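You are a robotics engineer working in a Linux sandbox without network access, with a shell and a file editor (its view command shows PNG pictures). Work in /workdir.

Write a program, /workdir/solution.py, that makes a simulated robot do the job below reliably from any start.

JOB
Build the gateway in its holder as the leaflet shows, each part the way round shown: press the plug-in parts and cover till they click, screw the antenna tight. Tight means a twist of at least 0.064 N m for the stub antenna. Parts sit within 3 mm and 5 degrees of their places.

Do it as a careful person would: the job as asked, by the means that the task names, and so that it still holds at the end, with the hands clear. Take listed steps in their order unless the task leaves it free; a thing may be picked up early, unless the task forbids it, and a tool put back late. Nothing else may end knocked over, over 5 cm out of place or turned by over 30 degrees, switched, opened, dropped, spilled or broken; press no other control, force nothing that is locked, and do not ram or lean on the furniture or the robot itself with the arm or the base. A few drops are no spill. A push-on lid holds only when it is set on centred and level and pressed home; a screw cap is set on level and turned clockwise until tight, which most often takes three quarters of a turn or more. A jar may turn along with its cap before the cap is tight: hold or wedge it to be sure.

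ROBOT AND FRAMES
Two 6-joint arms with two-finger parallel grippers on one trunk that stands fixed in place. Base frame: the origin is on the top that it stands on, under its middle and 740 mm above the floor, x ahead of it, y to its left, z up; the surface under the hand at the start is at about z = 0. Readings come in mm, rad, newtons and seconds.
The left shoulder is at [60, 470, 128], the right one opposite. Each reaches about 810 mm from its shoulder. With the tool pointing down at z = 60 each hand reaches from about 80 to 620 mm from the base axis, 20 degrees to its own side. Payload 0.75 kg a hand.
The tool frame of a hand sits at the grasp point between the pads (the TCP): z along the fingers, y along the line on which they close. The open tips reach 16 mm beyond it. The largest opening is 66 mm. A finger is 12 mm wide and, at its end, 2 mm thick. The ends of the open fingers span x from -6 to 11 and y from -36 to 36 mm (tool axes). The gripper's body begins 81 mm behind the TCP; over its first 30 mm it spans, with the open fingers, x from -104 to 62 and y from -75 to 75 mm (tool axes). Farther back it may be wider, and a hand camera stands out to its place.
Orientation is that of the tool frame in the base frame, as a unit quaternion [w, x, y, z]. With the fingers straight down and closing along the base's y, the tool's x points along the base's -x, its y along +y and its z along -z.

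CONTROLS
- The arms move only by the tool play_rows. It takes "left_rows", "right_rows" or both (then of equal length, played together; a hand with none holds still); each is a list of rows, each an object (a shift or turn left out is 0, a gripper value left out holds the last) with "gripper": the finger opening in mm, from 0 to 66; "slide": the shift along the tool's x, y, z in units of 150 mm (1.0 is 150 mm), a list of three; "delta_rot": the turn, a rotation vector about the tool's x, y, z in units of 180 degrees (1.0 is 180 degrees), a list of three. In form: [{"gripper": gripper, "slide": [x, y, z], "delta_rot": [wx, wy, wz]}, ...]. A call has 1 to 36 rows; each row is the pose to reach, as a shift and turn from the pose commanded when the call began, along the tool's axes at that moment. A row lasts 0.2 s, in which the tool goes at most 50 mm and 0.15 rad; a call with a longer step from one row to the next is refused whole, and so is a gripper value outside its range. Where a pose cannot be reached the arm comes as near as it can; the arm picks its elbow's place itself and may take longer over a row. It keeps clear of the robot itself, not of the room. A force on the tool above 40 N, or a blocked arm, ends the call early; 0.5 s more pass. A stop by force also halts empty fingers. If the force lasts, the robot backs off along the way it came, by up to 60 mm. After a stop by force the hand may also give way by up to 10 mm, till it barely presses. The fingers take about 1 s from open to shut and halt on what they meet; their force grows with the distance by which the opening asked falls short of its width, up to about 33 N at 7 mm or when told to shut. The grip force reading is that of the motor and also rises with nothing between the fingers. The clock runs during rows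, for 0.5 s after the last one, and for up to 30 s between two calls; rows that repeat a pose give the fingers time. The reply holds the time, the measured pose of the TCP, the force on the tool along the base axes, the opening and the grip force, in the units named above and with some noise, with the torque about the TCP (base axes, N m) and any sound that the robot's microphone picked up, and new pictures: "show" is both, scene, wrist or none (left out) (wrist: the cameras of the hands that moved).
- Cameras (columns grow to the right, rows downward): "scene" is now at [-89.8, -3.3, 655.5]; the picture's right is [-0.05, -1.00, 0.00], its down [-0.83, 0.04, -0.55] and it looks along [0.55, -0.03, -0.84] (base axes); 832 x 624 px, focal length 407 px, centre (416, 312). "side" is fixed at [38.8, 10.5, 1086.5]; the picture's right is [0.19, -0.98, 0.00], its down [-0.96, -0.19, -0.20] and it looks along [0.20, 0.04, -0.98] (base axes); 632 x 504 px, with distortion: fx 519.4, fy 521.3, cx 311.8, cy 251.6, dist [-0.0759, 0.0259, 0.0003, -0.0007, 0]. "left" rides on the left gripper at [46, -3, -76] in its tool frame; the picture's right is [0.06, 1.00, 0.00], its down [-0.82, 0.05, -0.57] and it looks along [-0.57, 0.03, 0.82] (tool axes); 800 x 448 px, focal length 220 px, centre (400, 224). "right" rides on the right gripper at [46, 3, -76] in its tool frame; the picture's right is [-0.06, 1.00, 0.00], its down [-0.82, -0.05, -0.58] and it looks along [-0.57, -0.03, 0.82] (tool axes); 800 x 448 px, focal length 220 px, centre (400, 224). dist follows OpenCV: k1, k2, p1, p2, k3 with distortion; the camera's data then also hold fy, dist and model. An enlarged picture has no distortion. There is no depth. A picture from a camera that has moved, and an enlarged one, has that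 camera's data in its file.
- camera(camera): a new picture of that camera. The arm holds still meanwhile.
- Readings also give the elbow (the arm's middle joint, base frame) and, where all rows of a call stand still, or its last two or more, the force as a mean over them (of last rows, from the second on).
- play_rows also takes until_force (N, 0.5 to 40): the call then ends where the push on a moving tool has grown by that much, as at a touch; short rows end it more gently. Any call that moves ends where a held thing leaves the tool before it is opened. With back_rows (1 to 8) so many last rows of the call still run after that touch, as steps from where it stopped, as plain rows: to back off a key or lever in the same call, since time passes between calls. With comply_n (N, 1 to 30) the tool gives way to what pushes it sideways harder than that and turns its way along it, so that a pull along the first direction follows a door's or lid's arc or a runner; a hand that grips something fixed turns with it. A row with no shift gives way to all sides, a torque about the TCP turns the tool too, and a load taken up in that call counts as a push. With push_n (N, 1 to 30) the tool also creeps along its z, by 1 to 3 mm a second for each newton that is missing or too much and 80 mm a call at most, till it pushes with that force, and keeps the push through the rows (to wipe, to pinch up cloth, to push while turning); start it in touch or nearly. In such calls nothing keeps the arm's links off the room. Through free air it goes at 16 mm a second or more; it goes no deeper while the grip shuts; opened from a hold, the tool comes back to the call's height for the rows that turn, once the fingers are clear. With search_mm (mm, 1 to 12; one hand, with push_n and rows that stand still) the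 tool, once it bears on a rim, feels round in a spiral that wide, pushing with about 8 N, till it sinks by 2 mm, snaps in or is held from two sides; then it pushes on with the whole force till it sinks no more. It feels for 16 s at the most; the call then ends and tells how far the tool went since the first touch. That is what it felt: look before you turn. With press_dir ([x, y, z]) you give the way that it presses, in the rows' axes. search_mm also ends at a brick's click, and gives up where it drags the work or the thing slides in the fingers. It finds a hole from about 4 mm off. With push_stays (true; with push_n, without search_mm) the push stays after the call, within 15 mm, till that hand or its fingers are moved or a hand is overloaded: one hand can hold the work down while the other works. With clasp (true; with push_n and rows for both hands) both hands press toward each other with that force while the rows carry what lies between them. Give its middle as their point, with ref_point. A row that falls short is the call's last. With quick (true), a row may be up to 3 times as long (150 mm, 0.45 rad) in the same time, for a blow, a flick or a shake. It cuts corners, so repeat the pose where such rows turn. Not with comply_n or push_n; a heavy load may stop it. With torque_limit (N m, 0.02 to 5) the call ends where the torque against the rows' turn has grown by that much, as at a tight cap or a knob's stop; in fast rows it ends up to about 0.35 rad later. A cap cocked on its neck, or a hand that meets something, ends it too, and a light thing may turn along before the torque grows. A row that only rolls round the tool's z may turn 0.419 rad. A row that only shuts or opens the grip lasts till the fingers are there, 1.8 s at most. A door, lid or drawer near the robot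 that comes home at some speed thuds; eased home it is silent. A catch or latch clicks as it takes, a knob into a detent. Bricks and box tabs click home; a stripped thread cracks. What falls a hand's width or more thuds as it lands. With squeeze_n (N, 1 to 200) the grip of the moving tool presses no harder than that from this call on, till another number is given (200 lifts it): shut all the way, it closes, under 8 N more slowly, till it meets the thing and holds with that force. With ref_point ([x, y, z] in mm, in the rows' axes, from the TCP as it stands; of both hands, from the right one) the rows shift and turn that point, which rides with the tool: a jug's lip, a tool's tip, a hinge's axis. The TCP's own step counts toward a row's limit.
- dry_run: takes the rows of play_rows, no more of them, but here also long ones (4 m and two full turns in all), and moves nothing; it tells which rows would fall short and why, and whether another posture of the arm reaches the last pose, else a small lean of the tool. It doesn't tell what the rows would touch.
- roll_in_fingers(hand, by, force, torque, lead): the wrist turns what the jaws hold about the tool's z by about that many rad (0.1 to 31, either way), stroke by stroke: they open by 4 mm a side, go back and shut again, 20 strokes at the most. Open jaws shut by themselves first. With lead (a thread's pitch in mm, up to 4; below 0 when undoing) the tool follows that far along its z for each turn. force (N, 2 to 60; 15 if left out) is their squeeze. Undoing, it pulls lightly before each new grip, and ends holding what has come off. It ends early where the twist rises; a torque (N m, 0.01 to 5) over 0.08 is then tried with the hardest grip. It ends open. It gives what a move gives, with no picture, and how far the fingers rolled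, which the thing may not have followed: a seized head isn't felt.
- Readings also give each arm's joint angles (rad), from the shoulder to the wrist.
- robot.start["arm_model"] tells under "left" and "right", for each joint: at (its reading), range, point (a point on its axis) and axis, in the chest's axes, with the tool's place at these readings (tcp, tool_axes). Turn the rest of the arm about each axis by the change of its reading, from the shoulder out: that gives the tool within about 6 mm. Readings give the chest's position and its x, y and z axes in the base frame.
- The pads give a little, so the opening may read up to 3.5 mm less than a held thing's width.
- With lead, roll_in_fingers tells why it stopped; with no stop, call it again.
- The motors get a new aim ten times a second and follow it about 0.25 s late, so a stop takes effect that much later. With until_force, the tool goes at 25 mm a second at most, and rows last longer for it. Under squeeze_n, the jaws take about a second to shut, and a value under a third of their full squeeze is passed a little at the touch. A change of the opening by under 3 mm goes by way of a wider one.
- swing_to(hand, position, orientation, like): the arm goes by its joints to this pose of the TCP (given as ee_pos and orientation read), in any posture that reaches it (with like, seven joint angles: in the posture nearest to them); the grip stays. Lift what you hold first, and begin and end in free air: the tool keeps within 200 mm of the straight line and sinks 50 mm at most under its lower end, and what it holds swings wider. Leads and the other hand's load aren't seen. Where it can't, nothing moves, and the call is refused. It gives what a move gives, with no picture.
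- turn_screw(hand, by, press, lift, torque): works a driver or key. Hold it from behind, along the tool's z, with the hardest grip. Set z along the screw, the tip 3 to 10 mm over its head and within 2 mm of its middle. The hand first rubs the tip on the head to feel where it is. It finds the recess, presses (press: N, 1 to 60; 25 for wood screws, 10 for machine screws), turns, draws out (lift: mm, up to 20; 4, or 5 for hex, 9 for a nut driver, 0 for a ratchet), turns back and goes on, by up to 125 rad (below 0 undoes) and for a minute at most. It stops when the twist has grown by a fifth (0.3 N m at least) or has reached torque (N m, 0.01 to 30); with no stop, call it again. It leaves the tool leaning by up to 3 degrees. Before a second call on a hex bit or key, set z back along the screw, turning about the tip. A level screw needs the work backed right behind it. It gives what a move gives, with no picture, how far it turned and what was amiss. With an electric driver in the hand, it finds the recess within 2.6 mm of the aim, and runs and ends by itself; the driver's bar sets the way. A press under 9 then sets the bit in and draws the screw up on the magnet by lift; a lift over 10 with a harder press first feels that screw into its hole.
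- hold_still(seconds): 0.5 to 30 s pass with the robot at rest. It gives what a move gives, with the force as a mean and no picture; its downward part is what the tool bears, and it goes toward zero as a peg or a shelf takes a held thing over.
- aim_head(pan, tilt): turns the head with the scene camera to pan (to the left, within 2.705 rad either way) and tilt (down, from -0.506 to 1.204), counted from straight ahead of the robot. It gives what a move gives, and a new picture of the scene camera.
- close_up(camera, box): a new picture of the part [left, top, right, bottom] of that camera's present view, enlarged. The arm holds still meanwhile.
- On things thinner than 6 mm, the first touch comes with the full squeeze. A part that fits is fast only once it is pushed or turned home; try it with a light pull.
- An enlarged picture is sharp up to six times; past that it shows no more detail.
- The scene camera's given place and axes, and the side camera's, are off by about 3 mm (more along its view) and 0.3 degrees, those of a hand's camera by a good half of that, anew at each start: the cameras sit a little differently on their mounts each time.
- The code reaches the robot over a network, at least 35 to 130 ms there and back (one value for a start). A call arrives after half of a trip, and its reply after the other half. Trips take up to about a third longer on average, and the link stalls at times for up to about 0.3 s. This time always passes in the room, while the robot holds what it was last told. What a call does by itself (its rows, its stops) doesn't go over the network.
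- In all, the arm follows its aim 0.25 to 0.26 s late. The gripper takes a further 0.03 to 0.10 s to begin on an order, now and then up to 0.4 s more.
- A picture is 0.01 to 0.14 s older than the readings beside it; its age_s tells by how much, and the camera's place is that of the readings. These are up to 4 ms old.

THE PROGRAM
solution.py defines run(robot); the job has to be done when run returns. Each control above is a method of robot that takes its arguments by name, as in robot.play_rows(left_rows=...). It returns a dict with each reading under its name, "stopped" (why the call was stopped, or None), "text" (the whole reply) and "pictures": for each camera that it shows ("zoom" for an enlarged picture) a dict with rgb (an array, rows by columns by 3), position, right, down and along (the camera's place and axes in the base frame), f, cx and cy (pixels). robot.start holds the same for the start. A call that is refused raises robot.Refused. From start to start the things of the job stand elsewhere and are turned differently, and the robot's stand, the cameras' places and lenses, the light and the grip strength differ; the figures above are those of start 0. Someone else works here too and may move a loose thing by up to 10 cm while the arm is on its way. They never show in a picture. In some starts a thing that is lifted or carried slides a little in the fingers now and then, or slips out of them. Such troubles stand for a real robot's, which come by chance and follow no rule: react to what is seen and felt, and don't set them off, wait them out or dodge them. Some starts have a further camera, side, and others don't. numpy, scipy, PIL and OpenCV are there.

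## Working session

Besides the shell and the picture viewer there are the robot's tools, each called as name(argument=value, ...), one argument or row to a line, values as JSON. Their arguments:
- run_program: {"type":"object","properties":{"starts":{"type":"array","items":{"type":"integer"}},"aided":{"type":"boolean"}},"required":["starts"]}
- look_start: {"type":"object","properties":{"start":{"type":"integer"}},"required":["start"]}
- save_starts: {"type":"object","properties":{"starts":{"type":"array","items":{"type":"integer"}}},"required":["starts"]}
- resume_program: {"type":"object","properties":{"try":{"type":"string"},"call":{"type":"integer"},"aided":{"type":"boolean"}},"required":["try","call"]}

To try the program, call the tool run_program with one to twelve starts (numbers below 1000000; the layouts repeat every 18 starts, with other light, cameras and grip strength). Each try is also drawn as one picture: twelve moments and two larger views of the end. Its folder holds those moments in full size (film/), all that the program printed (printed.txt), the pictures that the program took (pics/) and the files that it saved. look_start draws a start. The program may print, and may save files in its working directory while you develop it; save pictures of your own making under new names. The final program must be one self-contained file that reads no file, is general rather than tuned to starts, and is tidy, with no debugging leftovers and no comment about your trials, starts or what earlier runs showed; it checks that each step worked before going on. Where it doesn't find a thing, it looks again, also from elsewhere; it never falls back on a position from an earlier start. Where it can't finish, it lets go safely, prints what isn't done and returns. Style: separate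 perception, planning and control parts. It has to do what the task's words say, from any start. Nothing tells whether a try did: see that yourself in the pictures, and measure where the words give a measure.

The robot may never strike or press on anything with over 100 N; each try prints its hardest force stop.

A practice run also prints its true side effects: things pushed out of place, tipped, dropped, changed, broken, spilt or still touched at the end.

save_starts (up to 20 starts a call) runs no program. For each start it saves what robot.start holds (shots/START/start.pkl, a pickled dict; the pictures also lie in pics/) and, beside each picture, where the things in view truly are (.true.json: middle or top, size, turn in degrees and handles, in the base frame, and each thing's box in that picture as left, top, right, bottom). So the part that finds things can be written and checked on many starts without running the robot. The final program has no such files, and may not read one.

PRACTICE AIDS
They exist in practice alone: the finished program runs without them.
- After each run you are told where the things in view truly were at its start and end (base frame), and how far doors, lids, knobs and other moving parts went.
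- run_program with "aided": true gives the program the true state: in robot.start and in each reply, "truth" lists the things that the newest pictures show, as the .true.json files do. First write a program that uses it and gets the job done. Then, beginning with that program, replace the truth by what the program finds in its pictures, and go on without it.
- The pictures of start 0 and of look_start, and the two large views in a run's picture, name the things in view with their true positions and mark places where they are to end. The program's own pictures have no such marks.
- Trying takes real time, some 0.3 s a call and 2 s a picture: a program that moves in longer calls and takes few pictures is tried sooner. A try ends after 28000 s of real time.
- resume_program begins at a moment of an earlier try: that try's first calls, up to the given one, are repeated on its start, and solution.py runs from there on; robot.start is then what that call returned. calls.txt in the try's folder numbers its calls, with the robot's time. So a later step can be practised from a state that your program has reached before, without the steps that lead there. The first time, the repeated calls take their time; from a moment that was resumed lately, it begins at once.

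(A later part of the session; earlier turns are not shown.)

```bash
cd /workdir; ls runs | tail -12; cat runs/020_start0/printed.txt | cut -c1-220 | head -120; cat dev/x1.py; ls dev view
```

```text
013_start0
014_start0
015_start0
016_start0
017_start0
018_start0
019_start0
020_start0
021_start0
022_start0
023_start0
024_start0
  9.6 STATE 18
  9.6 plan main board [115 262 0] left w28 open44 tilt0 seat cost 0.0 0.2s
 23.0  fixed o001 0.85 n364 [-3.5 -4.8 -0.1][-2.4 -0.8 1.7] doubt [0.20 0.32]
 27.5  lying o002 [-3.5 -6.9 9.1] turn 0 lean 0.1 low 8.9
 27.5 plan main board [112 255 9] left w28 open44 tilt0 seat cost 0.0 0.2s
 31.6  settle x2 [-0.1 -0.3 -0.6][0.1 -0.2 -0.4]
 41.7  held o003 0.83 [0.3 -0.0 1.8][-0.1 -0.2 -0.2] gap 27.0 TRUE-est [-0.1 0.9 -0.8] yaw -90.0 tilt 0 foot 47.0
 41.7  fixed o004 0.96 n54 [0.1 -0.2 -1.7][0.2 0.0 0.0] doubt [14.00 2.99]
 48.4  settle x4 [-0.3 0.4 0.3][0.1 -0.0 0.1]
 48.4  held o005 0.81 [-0.6 0.0 0.8][0.0 -0.7 0.1] gap 27.0 TRUE-est [0.3 0.2 -1.4] yaw -90.0 tilt 0 foot 25.0
 48.4  fixed o006 0.84 n120 [0.9 -1.3 0.9][-0.2 0.6 -0.0] doubt [0.85 0.33]
 56.4  settle x5 [-0.2 -0.3 0.1][-0.2 -0.1 -0.1]
 58.4 down [0.0 -0.0 1.2][-0.2 0.0 -0.1] F [0.1 0.6 7.3] [-0.02 -0.13 0.04] dq [-2 -3 -5 1 -3 -4] gap 27.0
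 58.4  held o007 0.81 [0.1 0.1 -0.2][-0.3 0.4 -0.0] gap 27.0 TRUE-est [0.9 -1.0 -1.2] yaw -90.0 tilt 1 foot 17.0
 58.4  fixed o008 0.87 n120 [-0.1 0.4 -0.4][-0.1 0.0 -0.1] doubt [0.83 0.31]
 60.6 press 5 [0.1 -0.2 0.2][-0.2 -0.1 -0.1] F [-1.4 3.0 9.0] [0.07 -0.13 -0.01] dq [-0 -0 -3 -1 -7 -2] gap 27.0
 62.0 press 8 [0.1 -0.3 0.1][-0.3 -0.0 -0.1] F [1.0 -0.9 13.8] [0.46 0.12 0.00] dq [-1 3 1 1 -13 -4] gap 27.0
 62.0  held o009 0.79 [0.0 0.1 -0.2][-0.6 -0.1 -0.1] gap 27.0 TRUE-est [0.9 -0.7 -0.2] yaw -90.0 tilt 0 foot 17.0
 67.0 STATE 50
 67.0 plan input module [425 -61 -5] right w32 open48 tilt0 seat cost 0.6 0.1s
 76.4  fixed o010 0.76 n618 [7.7 -0.7 1.4][-1.8 0.5 0.2] doubt [0.18 0.22]
 79.4  lying o011 [-5.1 6.6 4.1] turn 2 lean 1.4 low -1.6
 79.4 plan input module [420 -55 -1] right w32 open48 tilt0 seat cost 1.0 0.1s
 82.5  settle x1 [-0.5 0.3 -0.4][0.0 0.1 0.1]
 90.8  held o012 0.79 [-1.1 -0.1 -3.6][0.4 -0.8 0.1] gap 30.7 TRUE-est [3.3 -0.9 1.6] yaw -90.0 tilt 1 foot 53.0
 90.8  fixed o013 0.61 n128 [-2.5 -0.7 -0.2][0.1 -0.7 0.2] doubt [0.37 0.58]
 93.7  settle x1 [-0.3 0.6 -1.3][0.2 -0.1 -0.3]
 93.7  held o014 0.76 [0.0 0.1 -0.1][-0.4 0.0 -0.1] gap 30.7 TRUE-est [-0.1 -1.6 0.1] yaw -90.0 tilt 1 foot 24.0
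 93.7  fixed o015 0.66 n177 [0.4 0.2 1.2][0.1 -0.1 -0.0] doubt [0.19 0.30]
104.4  settle x7 [-0.1 1.3 0.3][0.1 0.0 -0.1]
106.0 down [-0.0 0.7 1.7][0.0 -0.0 0.0] F [1.3 4.0 10.6] [-0.19 0.06 0.00] dq [-2 -4 4 1 -10 -2] gap 30.7
106.0  held o016 0.71 [-0.1 -0.2 0.0][0.7 -0.1 0.1] gap 30.7 TRUE-est [0.4 -0.8 2.7] yaw -90.0 tilt 1 foot 22.0
106.0  fixed o017 0.64 n140 [-0.3 0.1 -0.5][-0.3 0.0 0.1] doubt [0.23 0.36]
108.2 press 5 [0.0 1.0 1.7][0.3 -0.1 0.0] F [-0.3 1.0 14.7] [-0.22 0.14 0.00] dq [-2 2 4 -0 -12 -2] gap 30.7
109.6 press 8 [0.0 1.3 1.7][0.4 -0.1 0.0] F [-0.7 -0.2 17.1] [-0.27 0.21 0.03] dq [-1 6 8 -2 -20 -1] gap 30.7
111.1 press 12 [0.1 1.4 1.6][0.8 -0.3 0.0] F [-1.5 -1.4 19.4] [-0.35 0.24 -0.04] dq [-1 17 3 -1 -18 -1] gap 30.7
112.5 press 16 [0.1 1.7 1.6][0.8 -0.3 0.0] F [-2.5 -3.8 23.9] [-0.42 0.32 -0.03] dq [-2 22 9 -2 -29 -1] gap 30.7
113.9 press 20 [0.1 1.8 1.5][0.8 -0.3 0.0] F [-3.4 -6.1 29.0] [-0.55 0.42 -0.05] dq [-2 28 14 -2 -39 -1] gap 30.7
115.3 press 25 [0.7 2.5 1.3][1.1 -0.6 -0.2] F [-4.8 -8.2 34.8] [-0.64 -0.15 -0.26] dq [-2 38 15 1 -42 -6] gap 30.7
115.3  held o018 0.76 [-0.0 0.0 0.0][-0.1 0.0 0.0] gap 30.7 TRUE-est [0.8 -0.5 2.1] yaw -90.0 tilt 2 foot 21.0
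120.0 STATE 85
120.0 plan radio module [249 -277 -1] right w32 open48 tilt10 seat cost 3.1 0.1s
123.4  lying o019 [-4.6 0.4 0.5] turn 0 lean 0.4 low -0.2
123.4 plan radio module [244 -277 -0] right w32 open48 tilt10 seat cost 3.1 0.1s
126.3  settle x1 [-0.6 0.2 0.5][0.1 -0.2 -0.1]
131.0   text: stopped in row 23 (right hand): the held thing left the tool; the commanded pose is now the measured one
Traceback (most recent call last):
  File "solution.py", line 1651, in run
    j=Job(_Spy(robot)); j.parts=j.parts[:4]; j.do()
                                             ~~~~^^
  File "solution.py", line 1412, in do
    self.advance(part)
    ~~~~~~~~~~~~^^^^^^
  File "solution.py", line 1571, in <lambda>
    old = getattr(cls, name); setattr(cls, name, lambda *a, **k: f(old, *a, **k))
                                                                 ~^^^^^^^^^^^^^^
  File "solution.py", line 1634, in _
    def _(old, s, part): _save(s); return old(s, part)
                                          ~~~^^^^^^^^^
  File "solution.py", line 1470, in advance
    self.fit(part, move, in_tool)
    ~~~~~~~~^^^^^^^^^^^^^^^^^^^^^
  File "solution.py", line 1526, in fit
    self.go(arm, shift(z=kind.entry + HOVER) @ seat @ inverse(in_tool), arm.gap, part, in_tool)
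    ~~~~~~~^^^^^^^^^^^^^^^^^^^^^^^^^^^^^^^^^^^^^^^^^^^^^^^^^^^^^^^^^^^^^^^^^^^^^^^^^^^^^^^^^^^^
  File "solution.py", line 1427, in go
    arm.travel(waypoints, gap if part is None else None, 55.0 if part is None else 40.0)
    ~~~~~~~~~~^^^^^^^^^^^^^^^^^^^^^^^^^^^^^^^^^^^^^^^^^^^^^^^^^^^^^^^^^^^^^^^^^^^^^^^^^^
  File "solution.py", line 1341, in travel
    self.play(commands + commands[-1:], gap, quick=True)
    ~~~~~~~~~^^^^^^^^^^^^^^^^^^^^^^^^^^^^^^^^^^^^^^^^^^^
  File "solution.py", line 1571, in <lambda>
    old = getattr(cls, name); setattr(cls, name, lambda *a, **k: f(old, *a, **k))
                                                                 ~^^^^^^^^^^^^^^
  File "solution.py", line 1596, in _
    return old(s, *a, **k)
  File "solution.py", line 1308, in play
    raise Setback(f"the {self.side} arm was stopped: {self.reply['stopped'] or 'out of reach'}")
<run_path>.Setback: the right arm was stopped: stopped in row 23 (right hand): the held thing left the tool; the commanded pose is now the measured one
def _press(s, arm, kind, seat, in_tool):
    def show(tag):
        st=difference(arm.tool@in_tool,seat); _say(tag,_d(st),'F',_v(arm.force),'dq',_v((arm.command-arm.joints)*1000,0),'gap',arm.gap)
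    show('down'); s.measure_hold(arm,kind,in_tool)
    for depth in (5,8,12,16,20,25,30):
        arm.glide(shift(z=-depth)@seat@inverse(in_tool),stride=3); show('press %d'%depth)
        if 'click' in arm.reply['text'] or arm.force[2]>30: break
    s.measure_hold(arm,kind,in_tool)
    if 'click' not in arm.reply['text']:
        arm.relax(); show('relaxed')
        arm.play([arm.command]*10,push_n=30); show('push30'); s.measure_hold(arm,kind,in_tool)
        if 'click' not in arm.reply['text']:
            arm.play([arm.command]*10,push_n=30,search_mm=3); show('search'); s.measure_hold(arm,kind,in_tool)
        arm.lose_step()
Job.press=_press
def run(robot):
    j=_load(robot,'/workdir/runs/020_start0/state_050.pkl')
    for p in j.parts[1:4]: j.advance(p)
dev:
board.pkl
board2.pkl
board3.pkl
dl.py
e1.py
e2.py
e3.py
e4.py
e5.py
e6.py
explib.py
f1.py
f2.py
f3.py
f4.py
f5.py
f6.py
f7.py
f8.py
g1.py
holder.pkl
id.pkl
lib.py
mk.sh
p1.py
plot.py
pm.py
probe.py
sheet.py
t1.py
t10.py
t11.py
t12.py
t13.py
t2.py
t3.py
t4.py
t5.py
t6.py
t7.py
t8.py
t9.py
x1.py
x2.py
x3.py
x4.py
x5.py
x6.py

view:
a.png
leaf.png
sheet0.png
sheet1.png
sheet2.png
```

View /workdir/start0/pics/000_scene.png

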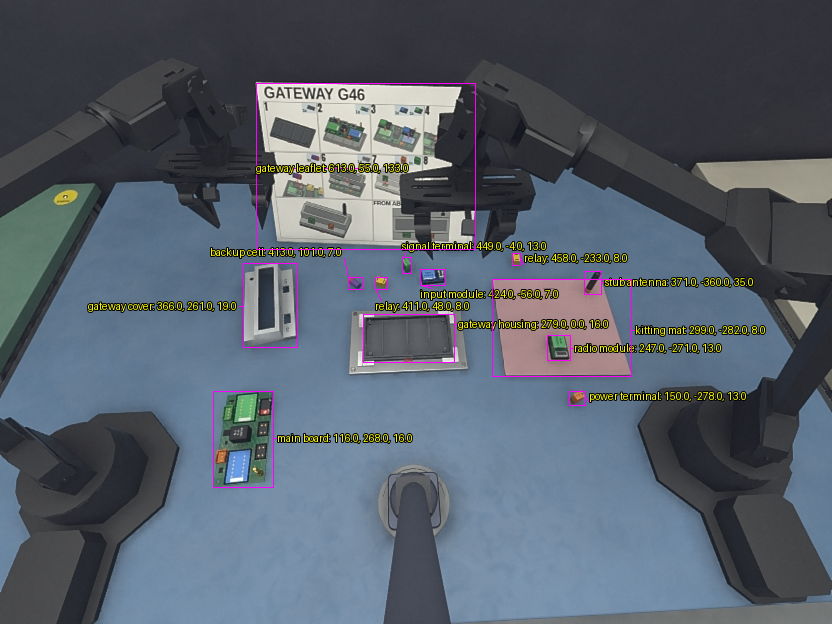

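View /workdir/view/leaf.png

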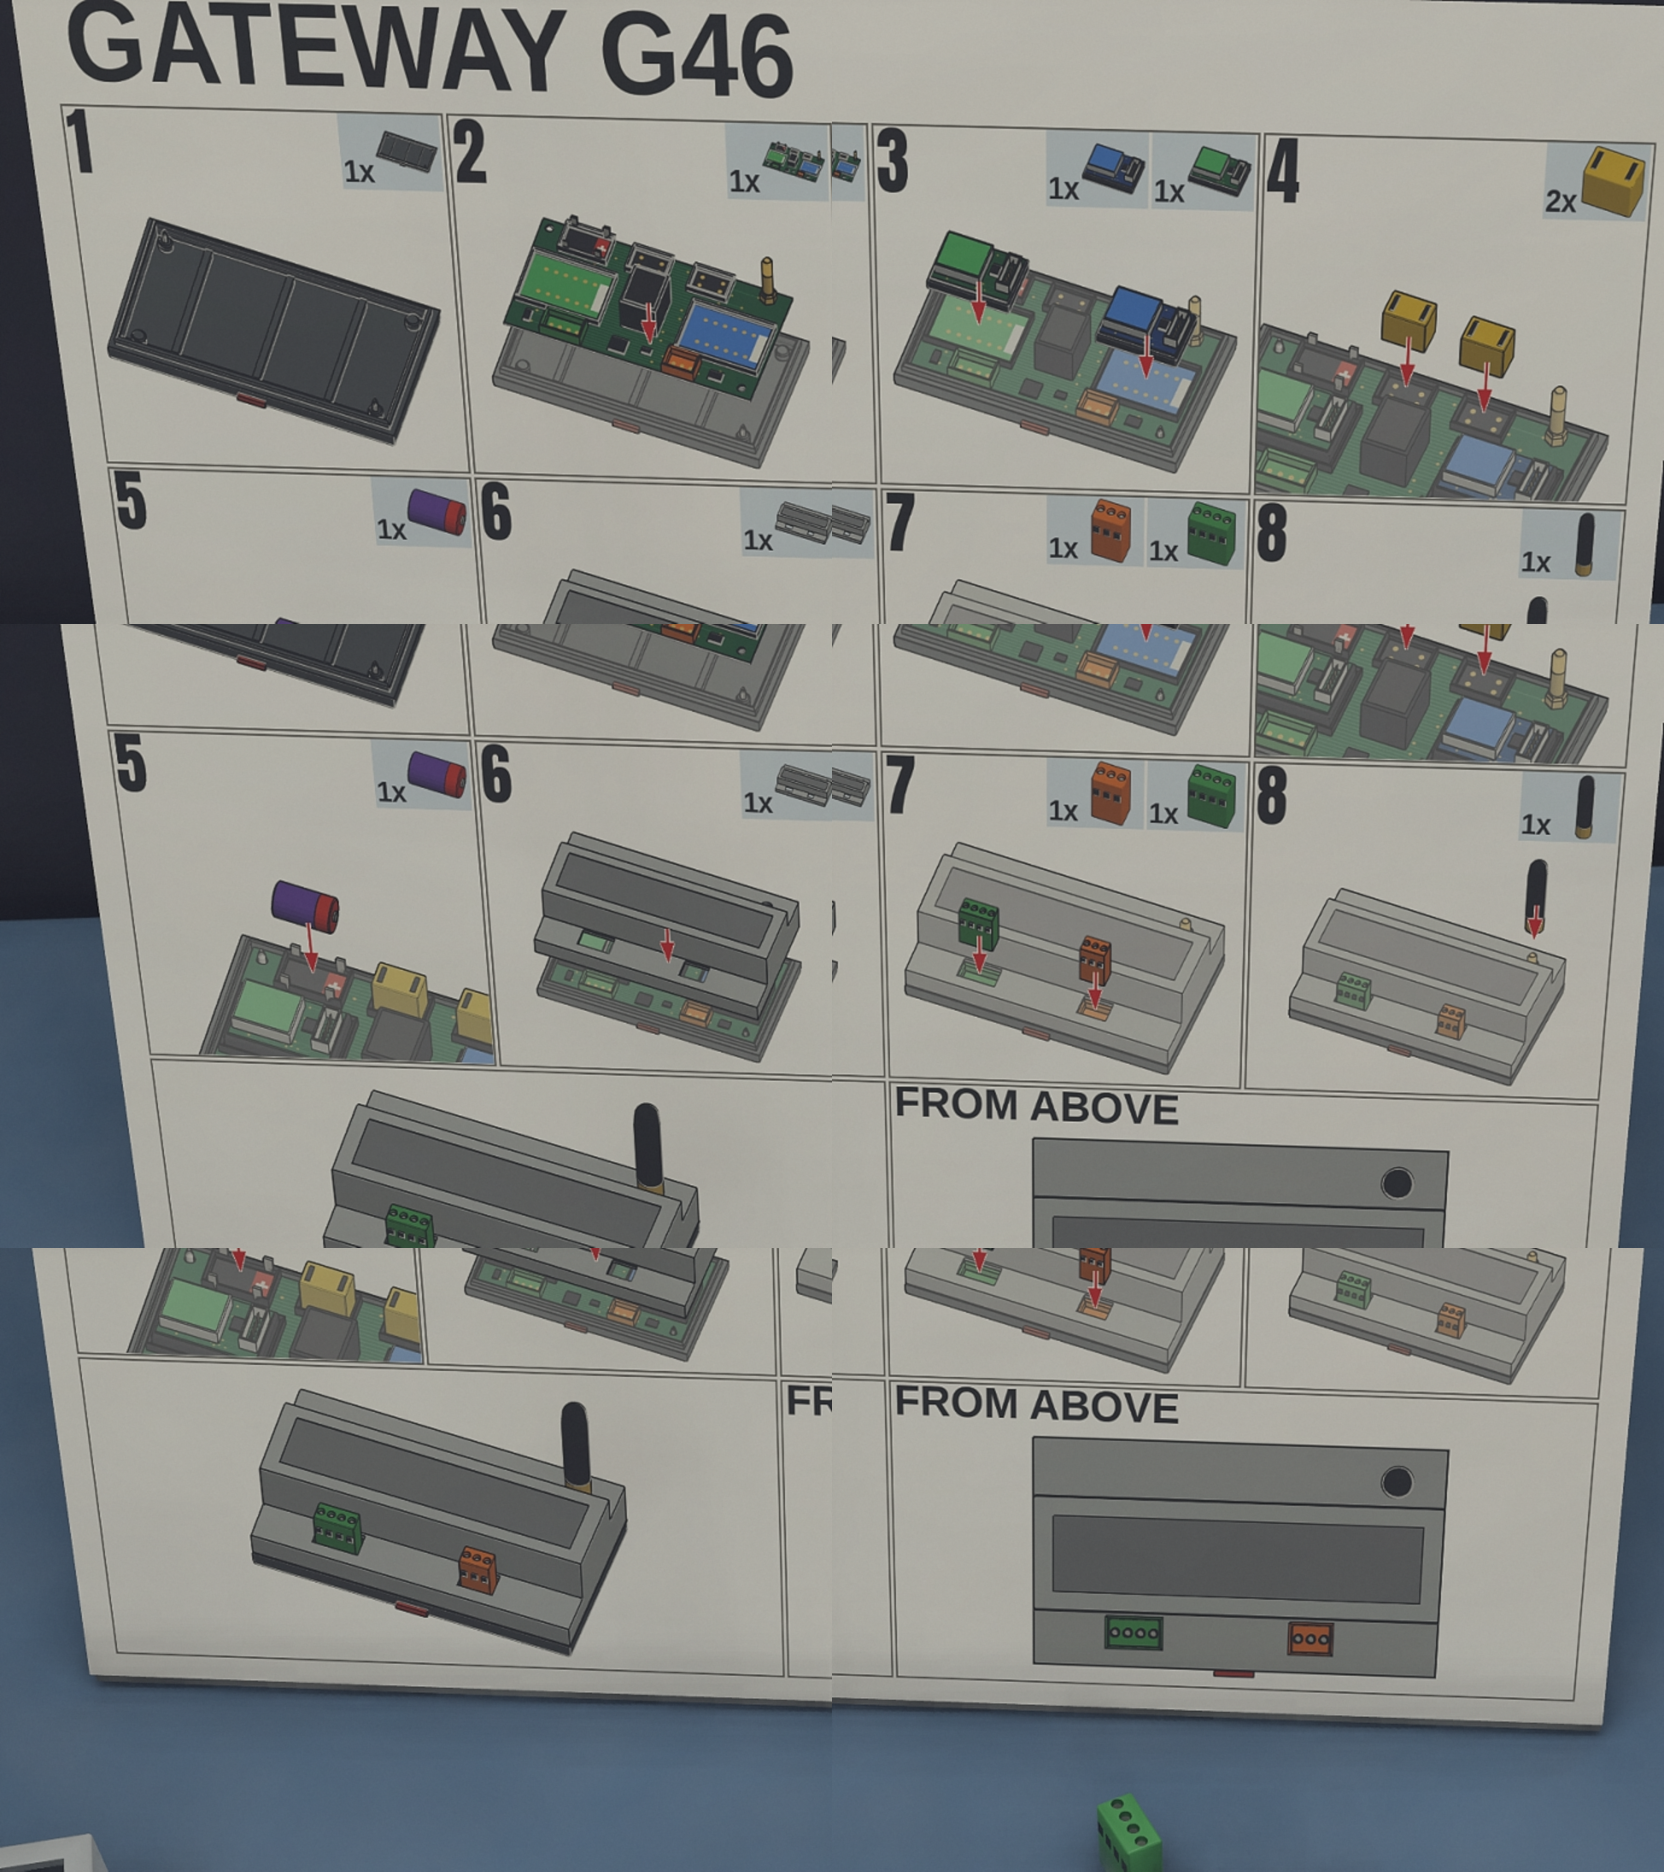

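```bash
cd /workdir; for r in 021 022 023; do echo == $r; cat runs/${r}_start0/printed.txt | cut -c1-200 | head -70; done | head -150; cat dev/lib.py dev/p1.py dev/f8.py | head -120
```

```text
== 021
 67.0 plan input module [425 -61 -5] right w32 open48 tilt0 seat cost 0.6 0.2s
 76.7  fixed o001 0.76 n617 [7.4 -0.4 1.0][-1.7 0.5 0.2] doubt [0.18 0.22]
 79.8  lying o002 [-4.3 6.2 4.4] turn 2 lean 1.5 low -1.3
 79.8 plan input module [421 -55 -1] right w32 open48 tilt0 seat cost 1.0 0.1s
 82.8  settle x1 [0.1 -0.3 -1.0][-0.1 -0.1 0.1]
 82.8 open 25 o003 0.86 tip [420.3 -54.8 28.9] in part [0.0 0.6 28.7] part [420.0 -55.2 0.1] lean 1.2 gap 40.0 F [1.6 2.2 2.7]
 84.8  settle x1 [-0.6 0.7 -1.3][0.0 0.3 0.1]
 84.8 open 12 o004 0.84 tip [419.7 -53.9 15.6] in part [-0.7 -0.4 14.6] part [420.3 -54.8 1.0] lean 1.0 gap 40.0 F [-1.8 -3.0 0.9]
 87.3 shut o005 0.86 tip [418.5 -55.5 12.6] in part [0.7 -0.0 12.0] part [418.6 -55.0 0.6] lean 1.0 gap 22.4 F [-0.4 -2.1 0.6]
 90.0  settle x1 [0.3 0.3 -0.1][-0.1 -0.1 0.0]
 90.0 open 9 o006 0.85 tip [420.8 -54.4 13.8] in part [0.5 1.6 13.3] part [419.3 -54.1 0.5] lean 1.0 gap 40.3 F [-1.5 -1.9 2.8]
 92.2 shut o007 0.86 tip [418.4 -55.1 10.2] in part [0.9 -0.0 9.9] part [418.4 -54.3 0.3] lean 0.9 gap 22.4 F [-4.8 -6.9 0.3]
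 95.4  settle x1 [-0.5 0.4 1.4][-0.0 -0.1 0.0]
 95.4 open 7 o008 0.84 tip [420.0 -54.3 13.3] in part [-0.0 1.3 12.3] part [418.9 -54.6 1.0] lean 1.1 gap 40.3 F [1.4 1.6 2.2]
 97.7 shut o009 0.86 tip [418.1 -54.6 8.7] in part [0.7 -0.0 8.2] part [418.1 -54.1 0.5] lean 1.0 gap 22.4 F [0.0 -0.7 1.5]
100.4  settle x1 [-0.0 -1.2 -1.3][-0.1 -0.2 0.0]
100.4 open 5 o010 0.35 tip [420.6 -56.0 8.7] in part [2.2 -0.8 8.0] part [421.9 -53.8 0.7] lean 4.8 gap 40.3 F [1.1 0.4 4.2]
103.0 shut o011 0.87 tip [419.6 -55.6 8.4] in part [2.0 0.0 8.2] part [419.5 -53.7 0.2] lean 0.9 gap 22.4 F [2.0 3.1 6.2]
115.3  settle x7 [2.0 -0.1 7.0][0.3 -0.4 -0.2]
115.3 open 3 o012 0.32 tip [422.7 -54.8 14.9] in part [2.6 1.8 14.3] part [421.2 -52.4 0.6] lean 2.3 gap 40.6 F [-1.8 -6.8 25.3]
121.2 shut o013 0.19 tip [417.0 -48.6 14.5] in part [-2.7 -7.0 32.0] part [419.9 -48.6 -18.2] lean 8.5 gap 19.8 F [-5.5 -6.6 22.3]
131.6   text: stops so far: 1, the hardest at 40 N
131.6   text: stopped in row 4 (right hand): the force on the tool passed its limit at 40 N (the readings are from after the stop); the commanded pose is now the measured one
Traceback (most recent call last):
  File "solution.py", line 1645, in run
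    arm.settle(g@shift(z=-h),DOWN,1.5,40); look('open %d'%h)
    ~~~~~~~~~~^^^^^^^^^^^^^^^^^^^^^^^^^^^
  File "solution.py", line 1571, in <lambda>
    old = getattr(cls, name); setattr(cls, name, lambda *a, **k: f(old, *a, **k))
                                                                 ~^^^^^^^^^^^^^^
  File "solution.py", line 1592, in _
    n = _S.get('plays', 0); old(s, tool, *a, **k); _say(' settle x%d' % (_S['plays'] - n), _d(difference(s.tool, tool)))
                            ~~~^^^^^^^^^^^^^^^^^^
  File "solution.py", line 1365, in settle
    self.play(rows + [command - swing * share for share in (1, 1, 0.5, 0)], gap)
    ~~~~~~~~~^^^^^^^^^^^^^^^^^^^^^^^^^^^^^^^^^^^^^^^^^^^^^^^^^^^^^^^^^^^^^^^^^^^
  File "solution.py", line 1571, in <lambda>
    old = getattr(cls, name); setattr(cls, name, lambda *a, **k: f(old, *a, **k))
                                                                 ~^^^^^^^^^^^^^^
  File "solution.py", line 1596, in _
    return old(s, *a, **k)
  File "solution.py", line 1308, in play
    raise Setback(f"the {self.side} arm was stopped: {self.reply['stopped'] or 'out of reach'}")
<run_path>.Setback: the right arm was stopped: stopped in row 4 (right hand): the force on the tool passed its limit at 40 N (the readings are from after the stop); the commanded pose is now the measu
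== 022
 67.0 STATE 50
 67.0 plan input module [425 -61 -5] right w22 open38 tilt0 seat cost 0.2 0.2s
 77.0  fixed o001 0.76 n618 [7.3 -0.5 1.1][-1.7 0.4 0.2] doubt [0.18 0.22]
 80.2  lying o002 [-4.4 6.4 4.4] turn 2 lean 1.4 low -1.3
 80.2 plan input module [421 -55 -1] right w22 open38 tilt0 seat cost 0.8 0.1s
 85.0  settle x2 [0.4 -0.6 1.3][0.2 -0.2 0.1]
 88.5  gap 0 -> 30.7 moved [-0.2 -0.8 -1.4]
Traceback (most recent call last):
  File "solution.py", line 1660, in run
    for p in j.parts[1:4]: j.advance(p)
                           ~~~~~~~~~^^^
  File "solution.py", line 1571, in <lambda>
    old = getattr(cls, name); setattr(cls, name, lambda *a, **k: f(old, *a, **k))
                                                                 ~^^^^^^^^^^^^^^
  File "solution.py", line 1634, in _
    def _(old, s, part): _save(s); return old(s, part)
                                          ~~~^^^^^^^^^
  File "solution.py", line 1469, in advance
    in_tool = self.pick(part, move)
  File "solution.py", line 1571, in <lambda>
    old = getattr(cls, name); setattr(cls, name, lambda *a, **k: f(old, *a, **k))
                                                                 ~^^^^^^^^^^^^^^
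  File "solution.py", line 1642, in _
    r = old(s, part, move); _say(' picked off by', _v((r - inverse(move.grip.tool))[:3, 3])); return r
  File "solution.py", line 1509, in pick
    self.check_grip(arm, move.grip)
    ~~~~~~~~~~~~~~~^^^^^^^^^^^^^^^^
  File "solution.py", line 1517, in check_grip
    raise Setback("the fingers do not hold the part as planned")
<run_path>.Setback: the fingers do not hold the part as planned
== 023
 67.0 STATE 50
 67.0 plan input module [425 -61 -5] right w22 open28 tilt0 seat cost 0.2 0.2s
 76.8  fixed o001 0.75 n615 [7.6 -0.6 1.3][-1.8 0.5 0.2] doubt [0.18 0.22]
 79.9  lying o002 [-4.3 6.7 4.4] turn 2 lean 1.4 low -1.3
 79.9 plan input module [421 -54 -1] right w22 open28 tilt0 seat cost 0.8 0.2s
 83.5  settle x1 [-0.3 -0.3 -0.2][0.2 -0.0 0.1]
 83.5  again o003 0.85 [-1.0 -0.4 1.2][0.1 0.4 0.1]
 87.3  gap 0 -> 21.8 moved [0.1 0.3 1.7] [0.0 0.1 0.2] dq [0 -23 -3 -1 -8 -1]
 89.1  picked off by [0.3 0.0 1.9]
 92.7  held o004 0.82 [-0.2 0.2 -0.1][-0.6 -0.2 0.1] gap 21.8 TRUE-est [3.1 -0.5 1.3] yaw -90.0 tilt 1 foot 51.0
 92.7  fixed o005 0.67 n157 [-2.0 -0.9 0.1][0.4 -0.5 0.2] doubt [0.29 0.52]
 97.1  settle x2 [-0.4 0.2 -0.7][-0.2 0.1 0.3]
 97.1  held o006 0.75 [-0.0 -0.5 0.1][1.9 -0.0 0.2] gap 21.8 TRUE-est [0.5 -1.2 0.7] yaw -90.0 tilt 1 foot 25.0
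 97.1  fixed o007 0.70 n159 [0.3 0.5 0.7][0.0 -0.2 0.0] doubt [0.20 0.32]
106.5  settle x6 [0.5 -0.3 0.2][0.0 0.1 -0.1]
106.5   text: heard: snap
108.1 down [-0.2 -0.5 -0.5][-0.1 -0.0 -0.1] F [0.5 1.2 6.6] dq [-1 -7 1 2 -8 -3] gap 21.8
108.1  held o008 0.56 [3.7 1.5 -3.2][-5.7 8.9 -1.3] gap 21.8 TRUE-est [1.8 2.6 -1.0] yaw -90.0 tilt 1 foot 20.0
109.9 press 5 [-0.3 -0.1 -0.7][-0.0 -0.1 -0.1] F [-1.4 -0.5 8.3] dq [-2 -2 4 2 -13 -4] gap 21.8
111.3 press 8 [-0.3 0.1 -0.9][0.0 -0.2 0.1] F [0.1 0.6 14.0] dq [-2 2 6 3 -17 -3] gap 21.8
112.8 press 12 [-0.3 0.8 -1.1][0.4 -0.2 0.1] F [-1.5 -1.8 17.6] dq [-2 9 8 0 -21 -1] gap 21.8
114.2 press 16 [-0.2 1.6 -1.1][0.7 -0.3 -0.1] F [-3.1 -2.9 21.5] dq [-2 17 9 0 -24 -5] gap 21.8
115.6 press 20 [-0.1 1.9 -1.3][0.8 -0.4 -0.1] F [-3.8 -6.6 25.5] dq [-3 23 12 1 -31 -5] gap 21.8
117.0 press 25 [-0.3 2.2 -2.1][0.9 -0.4 -0.1] F [-5.4 -8.3 30.9] dq [-3 31 15 -0 -39 -5] gap 21.8
117.0  held o009 0.56 [4.6 1.3 -5.0][-5.0 10.4 -1.3] gap 21.8 TRUE-est [1.7 2.9 -1.2] yaw -90.0 tilt 0 foot 20.0
118.4 relaxed [-0.4 2.1 -2.1][0.9 -0.4 -0.1] F [0.1 0.2 -0.4] dq [-1 -20 -10 0 1 -0] gap 21.9
121.0 push30 [-0.3 2.5 -2.5][2.0 -1.0 -0.1] F [-7.5 -12.8 33.1] dq [-1 -7 -34 0 32 -1] gap 21.8
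121.0  held o010 0.58 [4.9 -0.2 -5.1][2.9 11.6 1.0] gap 21.8 TRUE-est [0.9 3.0 -0.8] yaw -90.0 tilt 0 foot 20.0
121.0   text: the right tool went since the first touch: [-2.2, -0.1, 0.1]
138.2 search [-1.9 2.0 -2.6][1.8 -2.5 0.1] F [1.8 -12.0 11.2] dq [-15 2 -50 28 48 -22] gap 21.9
138.2  held o011 0.60 [5.0 -0.3 -5.0][2.7 11.3 1.4] gap 21.9 TRUE-est [1.5 3.5 -0.5] yaw -90.0 tilt 0 foot 20.0
140.6  gap 28 -> 27.0 moved [0.0 0.2 0.0] [0.3 0.8 0.1] dq [1 -23 -5 -4 -1 4]
142.8 STATE 91
142.8 plan radio module [249 -277 -1] right w22 open28 tilt10 seat cost 0.3 0.1s
147.1  lying o012 [-4.9 0.1 0.2] turn 1 lean 0.5 low -0.5
147.1 plan radio module [244 -277 -0] right w22 open28 tilt10 seat cost 0.3 0.1s
150.2  settle x1 [-0.3 0.1 1.1][0.1 -0.3 -0.0]
150.2  again o013 0.76 [-0.5 0.2 0.9][0.2 0.1 0.1]
154.2  gap 0 -> 21.8 moved [0.0 0.0 0.0] [-0.1 -0.2 0.1] dq [1 -11 -9 -4 -2 4]
156.1  picked off by [-0.3 0.0 1.0]
161.6  held o014 0.81 [0.5 0.0 1.5][-0.0 -2.8 0.2] gap 21.8 TRUE-est [0.9 -1.9 2.4] yaw -90.0 tilt 3 foot 46.0
161.6  fixed o015 0.76 n200 [-1.1 1.8 -0.6][-0.6 0.1 -0.2] doubt [0.46 0.52]
164.5  settle x1 [-1.0 -0.2 -1.0][-0.1 -0.1 0.1]
164.5  held o016 0.70 [-0.4 -0.1 -0.2][0.5 -1.2 -0.0] gap 21.8 TRUE-est [-0.6 -1.1 0.7] yaw -90.0 tilt 0 foot 24.0
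164.5  fixed o017 0.75 n204 [0.5 1.2 1.8][0.1 -0.3 -0.0] doubt [0.29 0.37]
171.0  settle x4 [0.4 0.3 0.7][0.2 0.1 0.2]
171.0   text: heard: snap
172.6 down [0.2 0.2 -1.1][-0.0 -0.0 0.2] F [2.1 4.7 7.5] dq [-2 -9 2 1 -7 -2] gap 21.8
172.6  held o018 0.67 [-0.1 0.0 -0.1][-0.1 -0.6 0.0] gap 21.8 TRUE-est [0.4 -0.2 2.3] yaw -90.0 tilt 0 foot 20.0
174.4 press 5 [0.3 0.3 -1.1][-0.0 -0.0 0.2] F [-0.3 -1.6 9.3] dq [-2 -7 8 1 -15 0] gap 21.8
175.9 press 8 [0.3 0.7 -1.1][0.2 -0.1 0.2] F [1.0 1.9 12.3] dq [-2 -1 8 1 -16 0] gap 21.8
177.3 press 12 [0.3 0.8 -1.3][0.4 -0.2 0.2] F [0.3 0.2 14.7] dq [-2 6 7 1 -18 -0] gap 21.8
178.8 press 16 [0.3 0.9 -1.3][0.5 -0.2 0.2] F [0.6 -0.7 17.9] dq [-2 12 10 2 -25 -1] gap 21.8
180.2 press 20 [0.3 0.9 -1.4][0.7 -0.3 0.2] F [-1.0 -3.6 19.9] dq [-2 18 11 1 -30 -1] gap 21.8
181.6 press 25 [0.4 1.6 -2.3][0.8 -0.4 0.1] F [-1.3 -6.3 23.0] dq [-3 24 14 2 -35 -3] gap 21.8
183.1 press 30 [0.6 2.0 -3.6][1.2 -0.5 0.1] F [-2.6 -7.0 27.1] dq [-2 33 10 1 -33 -2] gap 21.8
183.1  held o019 0.67 [1.0 0.1 -2.5][-0.5 0.2 -0.1] gap 21.8 TRUE-est [0.0 0.3 2.6] yaw -90.0 tilt 0 foot 20.0
184.6 relaxed [0.6 1.9 -3.6][1.1 -0.3 0.1] F [1.5 2.9 1.6] dq [-1 -26 -5 -0 -6 -2] gap 21.8
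187.2 push30 [0.6 2.2 -3.8][1.8 -0.6 0.1] F [-6.3 -16.6 32.7] dq [-1 -15 -26 -2 18 -0] gap 21.8
187.2  held o020 0.66 [1.1 0.2 -2.6][-0.7 0.8 -0.2] gap 21.8 TRUE-est [0.0 0.3 2.7] yaw -90.0 tilt 0 foot 20.0
187.2   text: the right tool went since the first touch: [-2.4, -2.4, 0.9]
204.4 search [-1.4 0.2 -3.2][5.5 -2.4 0.0] F [2.9 -2.4 5.8] dq [-4 56 -162 -1 155 2] gap 21.8
204.4  held o021 0.67 [1.9 0.3 -2.7][-1.8 4.5 -0.2] gap 21.8 TRUE-est [1.3 2.2 3.3] yaw -90.0 tilt 1 foot 20.0
206.8  gap 28 -> 27.0 moved [-0.0 -0.1 -0.0] [-0.0 -0.9 -0.3] dq [-1 -23 -11 2 -3 -8]
208.9 STATE 128
import sys; sys.path.insert(0,'/workdir/dev')
from dl import *
import time
for f in sorted(glob.glob('/workdir/src/*.py')): exec(compile(open(f).read(),f,'exec'))
KINDS={'gateway leaflet':LEAFLET,'gateway housing':HOLDER,'main board':BOARD,'gateway cover':COVER,'radio module':RADIO,'input module':INPUT,'relay':RELAY,'backup cell':CELL,'signal terminal':SIGNAL,'power terminal':POWER,'stub antenna':ANTENNA}
def rgb(view): return np.clip(view.smooth,0,255).astype(np.uint8)
def overlay(view,m,T,others=(),scale=1,crop=False,spacing=3,im=None,text=None):
    e=Edges(view,m,T,others,spacing); im=rgb(view) if im is None else im
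    if scale!=1: im=cv2.resize(im,None,fx=scale,fy=scale,interpolation=cv2.INTER_CUBIC)
    if len(e.points)==0: return im
    u=view.project(apply(T,e.points)); f,s=e.search(T,3); r,_=e.misfit(T,f)
    for a,ss,rr in zip(u,s,r):
        cv2.circle(im,tuple(np.round((a*scale-.5)*16).astype(int)),8,(0,255,255) if ss>.15 and abs(rr)<1.5 else (255,0,255),-1,cv2.LINE_AA,4)
    if crop:
        lo=np.maximum((u.min(0)-15)*scale,0).astype(int); hi=((u.max(0)+15)*scale).astype(int); im=im[lo[1]:hi[1],lo[0]:hi[0]].copy()
    if text: cv2.putText(im,text,(2,11),0,.4,(255,255,255),1,cv2.LINE_AA)
    return im
def tile(ims,out,W=1600):
    rows=[];cur=[];w=0
    for im in ims:
        if w+im.shape[1]>W and cur: rows.append(cur);cur=[];w=0
        cur.append(im); w+=im.shape[1]
    rows.append(cur); H=sum(max(i.shape[0] for i in r) for r in rows)
    S=np.zeros((H,max(sum(i.shape[1] for i in r) for r in rows),3),np.uint8); y=0
    for r in rows:
        x=0
        for im in r: S[y:y+im.shape[0],x:x+im.shape[1]]=im; x+=im.shape[1]
        y+=max(i.shape[0] for i in r)
    Image.fromarray(S).save(out)
from lib import *
import sys
class Rb: pass
def setup(s):
    rb=Rb(); rb.start=pickle.load(open(f'/workdir/shots/{s}/start.pkl','rb')); j=Job(rb); tr=truth(s); used=[]
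    for th in j.things:
        t=[t for t in tr if KINDS.get(t['name']) is th.kind and t not in used][0]; used.append(t); k=th.kind
        c=np.array(t['centre'],float); c[2]=t['foot_top_z'][0] if k is not HOLDER else 0
        th.pose=k.resting(about('x',90) if t['tilt']>60 else np.eye(4),t['yaw'],c) if k is not LEAFLET else shift(*c[:2],0)@about('z',t['yaw'])
    mat=[t for t in tr if t['name']=='kitting mat'][0]
    def bare(spot,r):
        l=apply(inverse(shift(*mat['centre'])@about('z',mat['yaw'])),spot)
        return np.abs(l[:2]).max()>110+r and j.planner.room().clearance(Bulk(_disc(r),8),shift(*spot),-30)>0
    return j,bare
def _disc(r):
    m=Model(); m.prism(circle(0,0,2*r),0,10,None); return m
if __name__=='__main__':
  for s in [int(a) for a in sys.argv[1:]] or range(18):
    j,bare=setup(s); o=[]; t0=time.time()
    if s==0:
        for a in j.arms: print(apart(a.tool,a.reading),a.joints,a.chain.upper,a.chain.fore,a.chain.hand)
    for p in j.parts:
        for i in range(4):
            m=j.planner.plan(p,j.holder.pose@p.seat,bare)
            if m is None: o.append(p.kind.name[:5]+' NONE'); break
            o.append('%s %s%.0f/%.0f%s c%.0f'%(p.kind.name[:4] if p.kind.small else p.kind.name[-5:],m.arm.side[0],m.grip.width,lean(-m.grip.tool[:3,2]),'' if m.final else ' STAGE',m.cost)); p.pose=m.target
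            if m.final: break
        p.pose=j.holder.pose@p.seat; p.fitted=True
    print(s,'%.0fs'%(time.time()-t0),' | '.join(o),flush=True)
from lib import *
import sys
ims=[]
class Fake:
    def __init__(s,n):
        run=glob.glob(f'/workdir/runs/01[12]_start{n}')[0].split('/')[-1]
        s.P=[loadpic(f) for f,e in runpics(run)]; s.start={'pictures':{'scene':s.P[0]}}; s.n=0
    def camera(s,camera): return {'pictures':{'scene':s.P[0]}}
    def close_up(s,camera,box):
        s.n+=1; F=s.P[0]; c=np.array([box[0]+box[2],box[1]+box[3]])/2; k=832/(box[2]-box[0])
        for z in s.P[1:]:
            kk=z['f']/F['f']; cz=(np.array([416,312])-(z['cx'],z['cy']))/kk+(416,312)
            if np.linalg.norm(cz-c)*kk<170 and .6<kk/k<1.6: return {'pictures':{'zoom':z}}
        z=dict(F); z['rgb']=cv2.resize(F['rgb'][box[1]:box[3],box[0]:box[2]],(832,624),interpolation=cv2.INTER_CUBIC); z['f']=F['f']*k; z['cx']=(416-box[0])*k; z['cy']=(312-box[1])*k
        return {'pictures':{'zoom':z}}
for s in [int(a) for a in sys.argv[1:]] or range(9):
    R=Fake(s); eyes=Eyes(R); V=eyes.whole('scene'); t0=time.time()
    things=[Thing(k) for k in (LEAFLET,HOLDER,BOARD,COVER,ANTENNA,INPUT,RADIO,RELAY,RELAY,CELL,SIGNAL,POWER)]
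    stand=stand_model([(60,470,128),(60,-470,128)],V.pose[:3,3])
    S=Search([V],lambda p:eyes.close_up('scene',p),things,[(stand,np.eye(4))]); tr=truth(s); o=[]; im=rgb(V)
    for th in things:
        S.find(th)
        if th.pose is None: o.append(th.kind.name+' MISSING'); continue
        m=apply(th.pose,th.kind.middle) if th.kind is not LEAFLET else th.pose[:3,3]
        t=min([t for t in tr if KINDS.get(t['name']) is th.kind],key=lambda t:np.linalg.norm(m-t['centre'])); d=np.linalg.norm((m-t['centre'])[:2]); k=th.kind
        dy=(heading(th.pose[:3,0])-t["yaw"]+k.period/2)%k.period-k.period/2
        if d>8 or (k is not ANTENNA and abs(dy)>3) or abs(lean(th.pose[:3,2])-t['tilt'])>4: o.append('%s %s yaw %.0f tilt %.0f/%d'%(k.name,(m-t['centre']).round(),dy,lean(th.pose[:3,2]),t['tilt']))
        im=overlay(V,k.model,th.pose,im=im)
    im=overlay(V,stand,np.eye(4),im=im)
    print(s,'%.1fs'%(time.time()-t0),R.n,'zooms',o); ims.append(im)
tile(ims[:4],'/workdir/view/a.png',1700)
```

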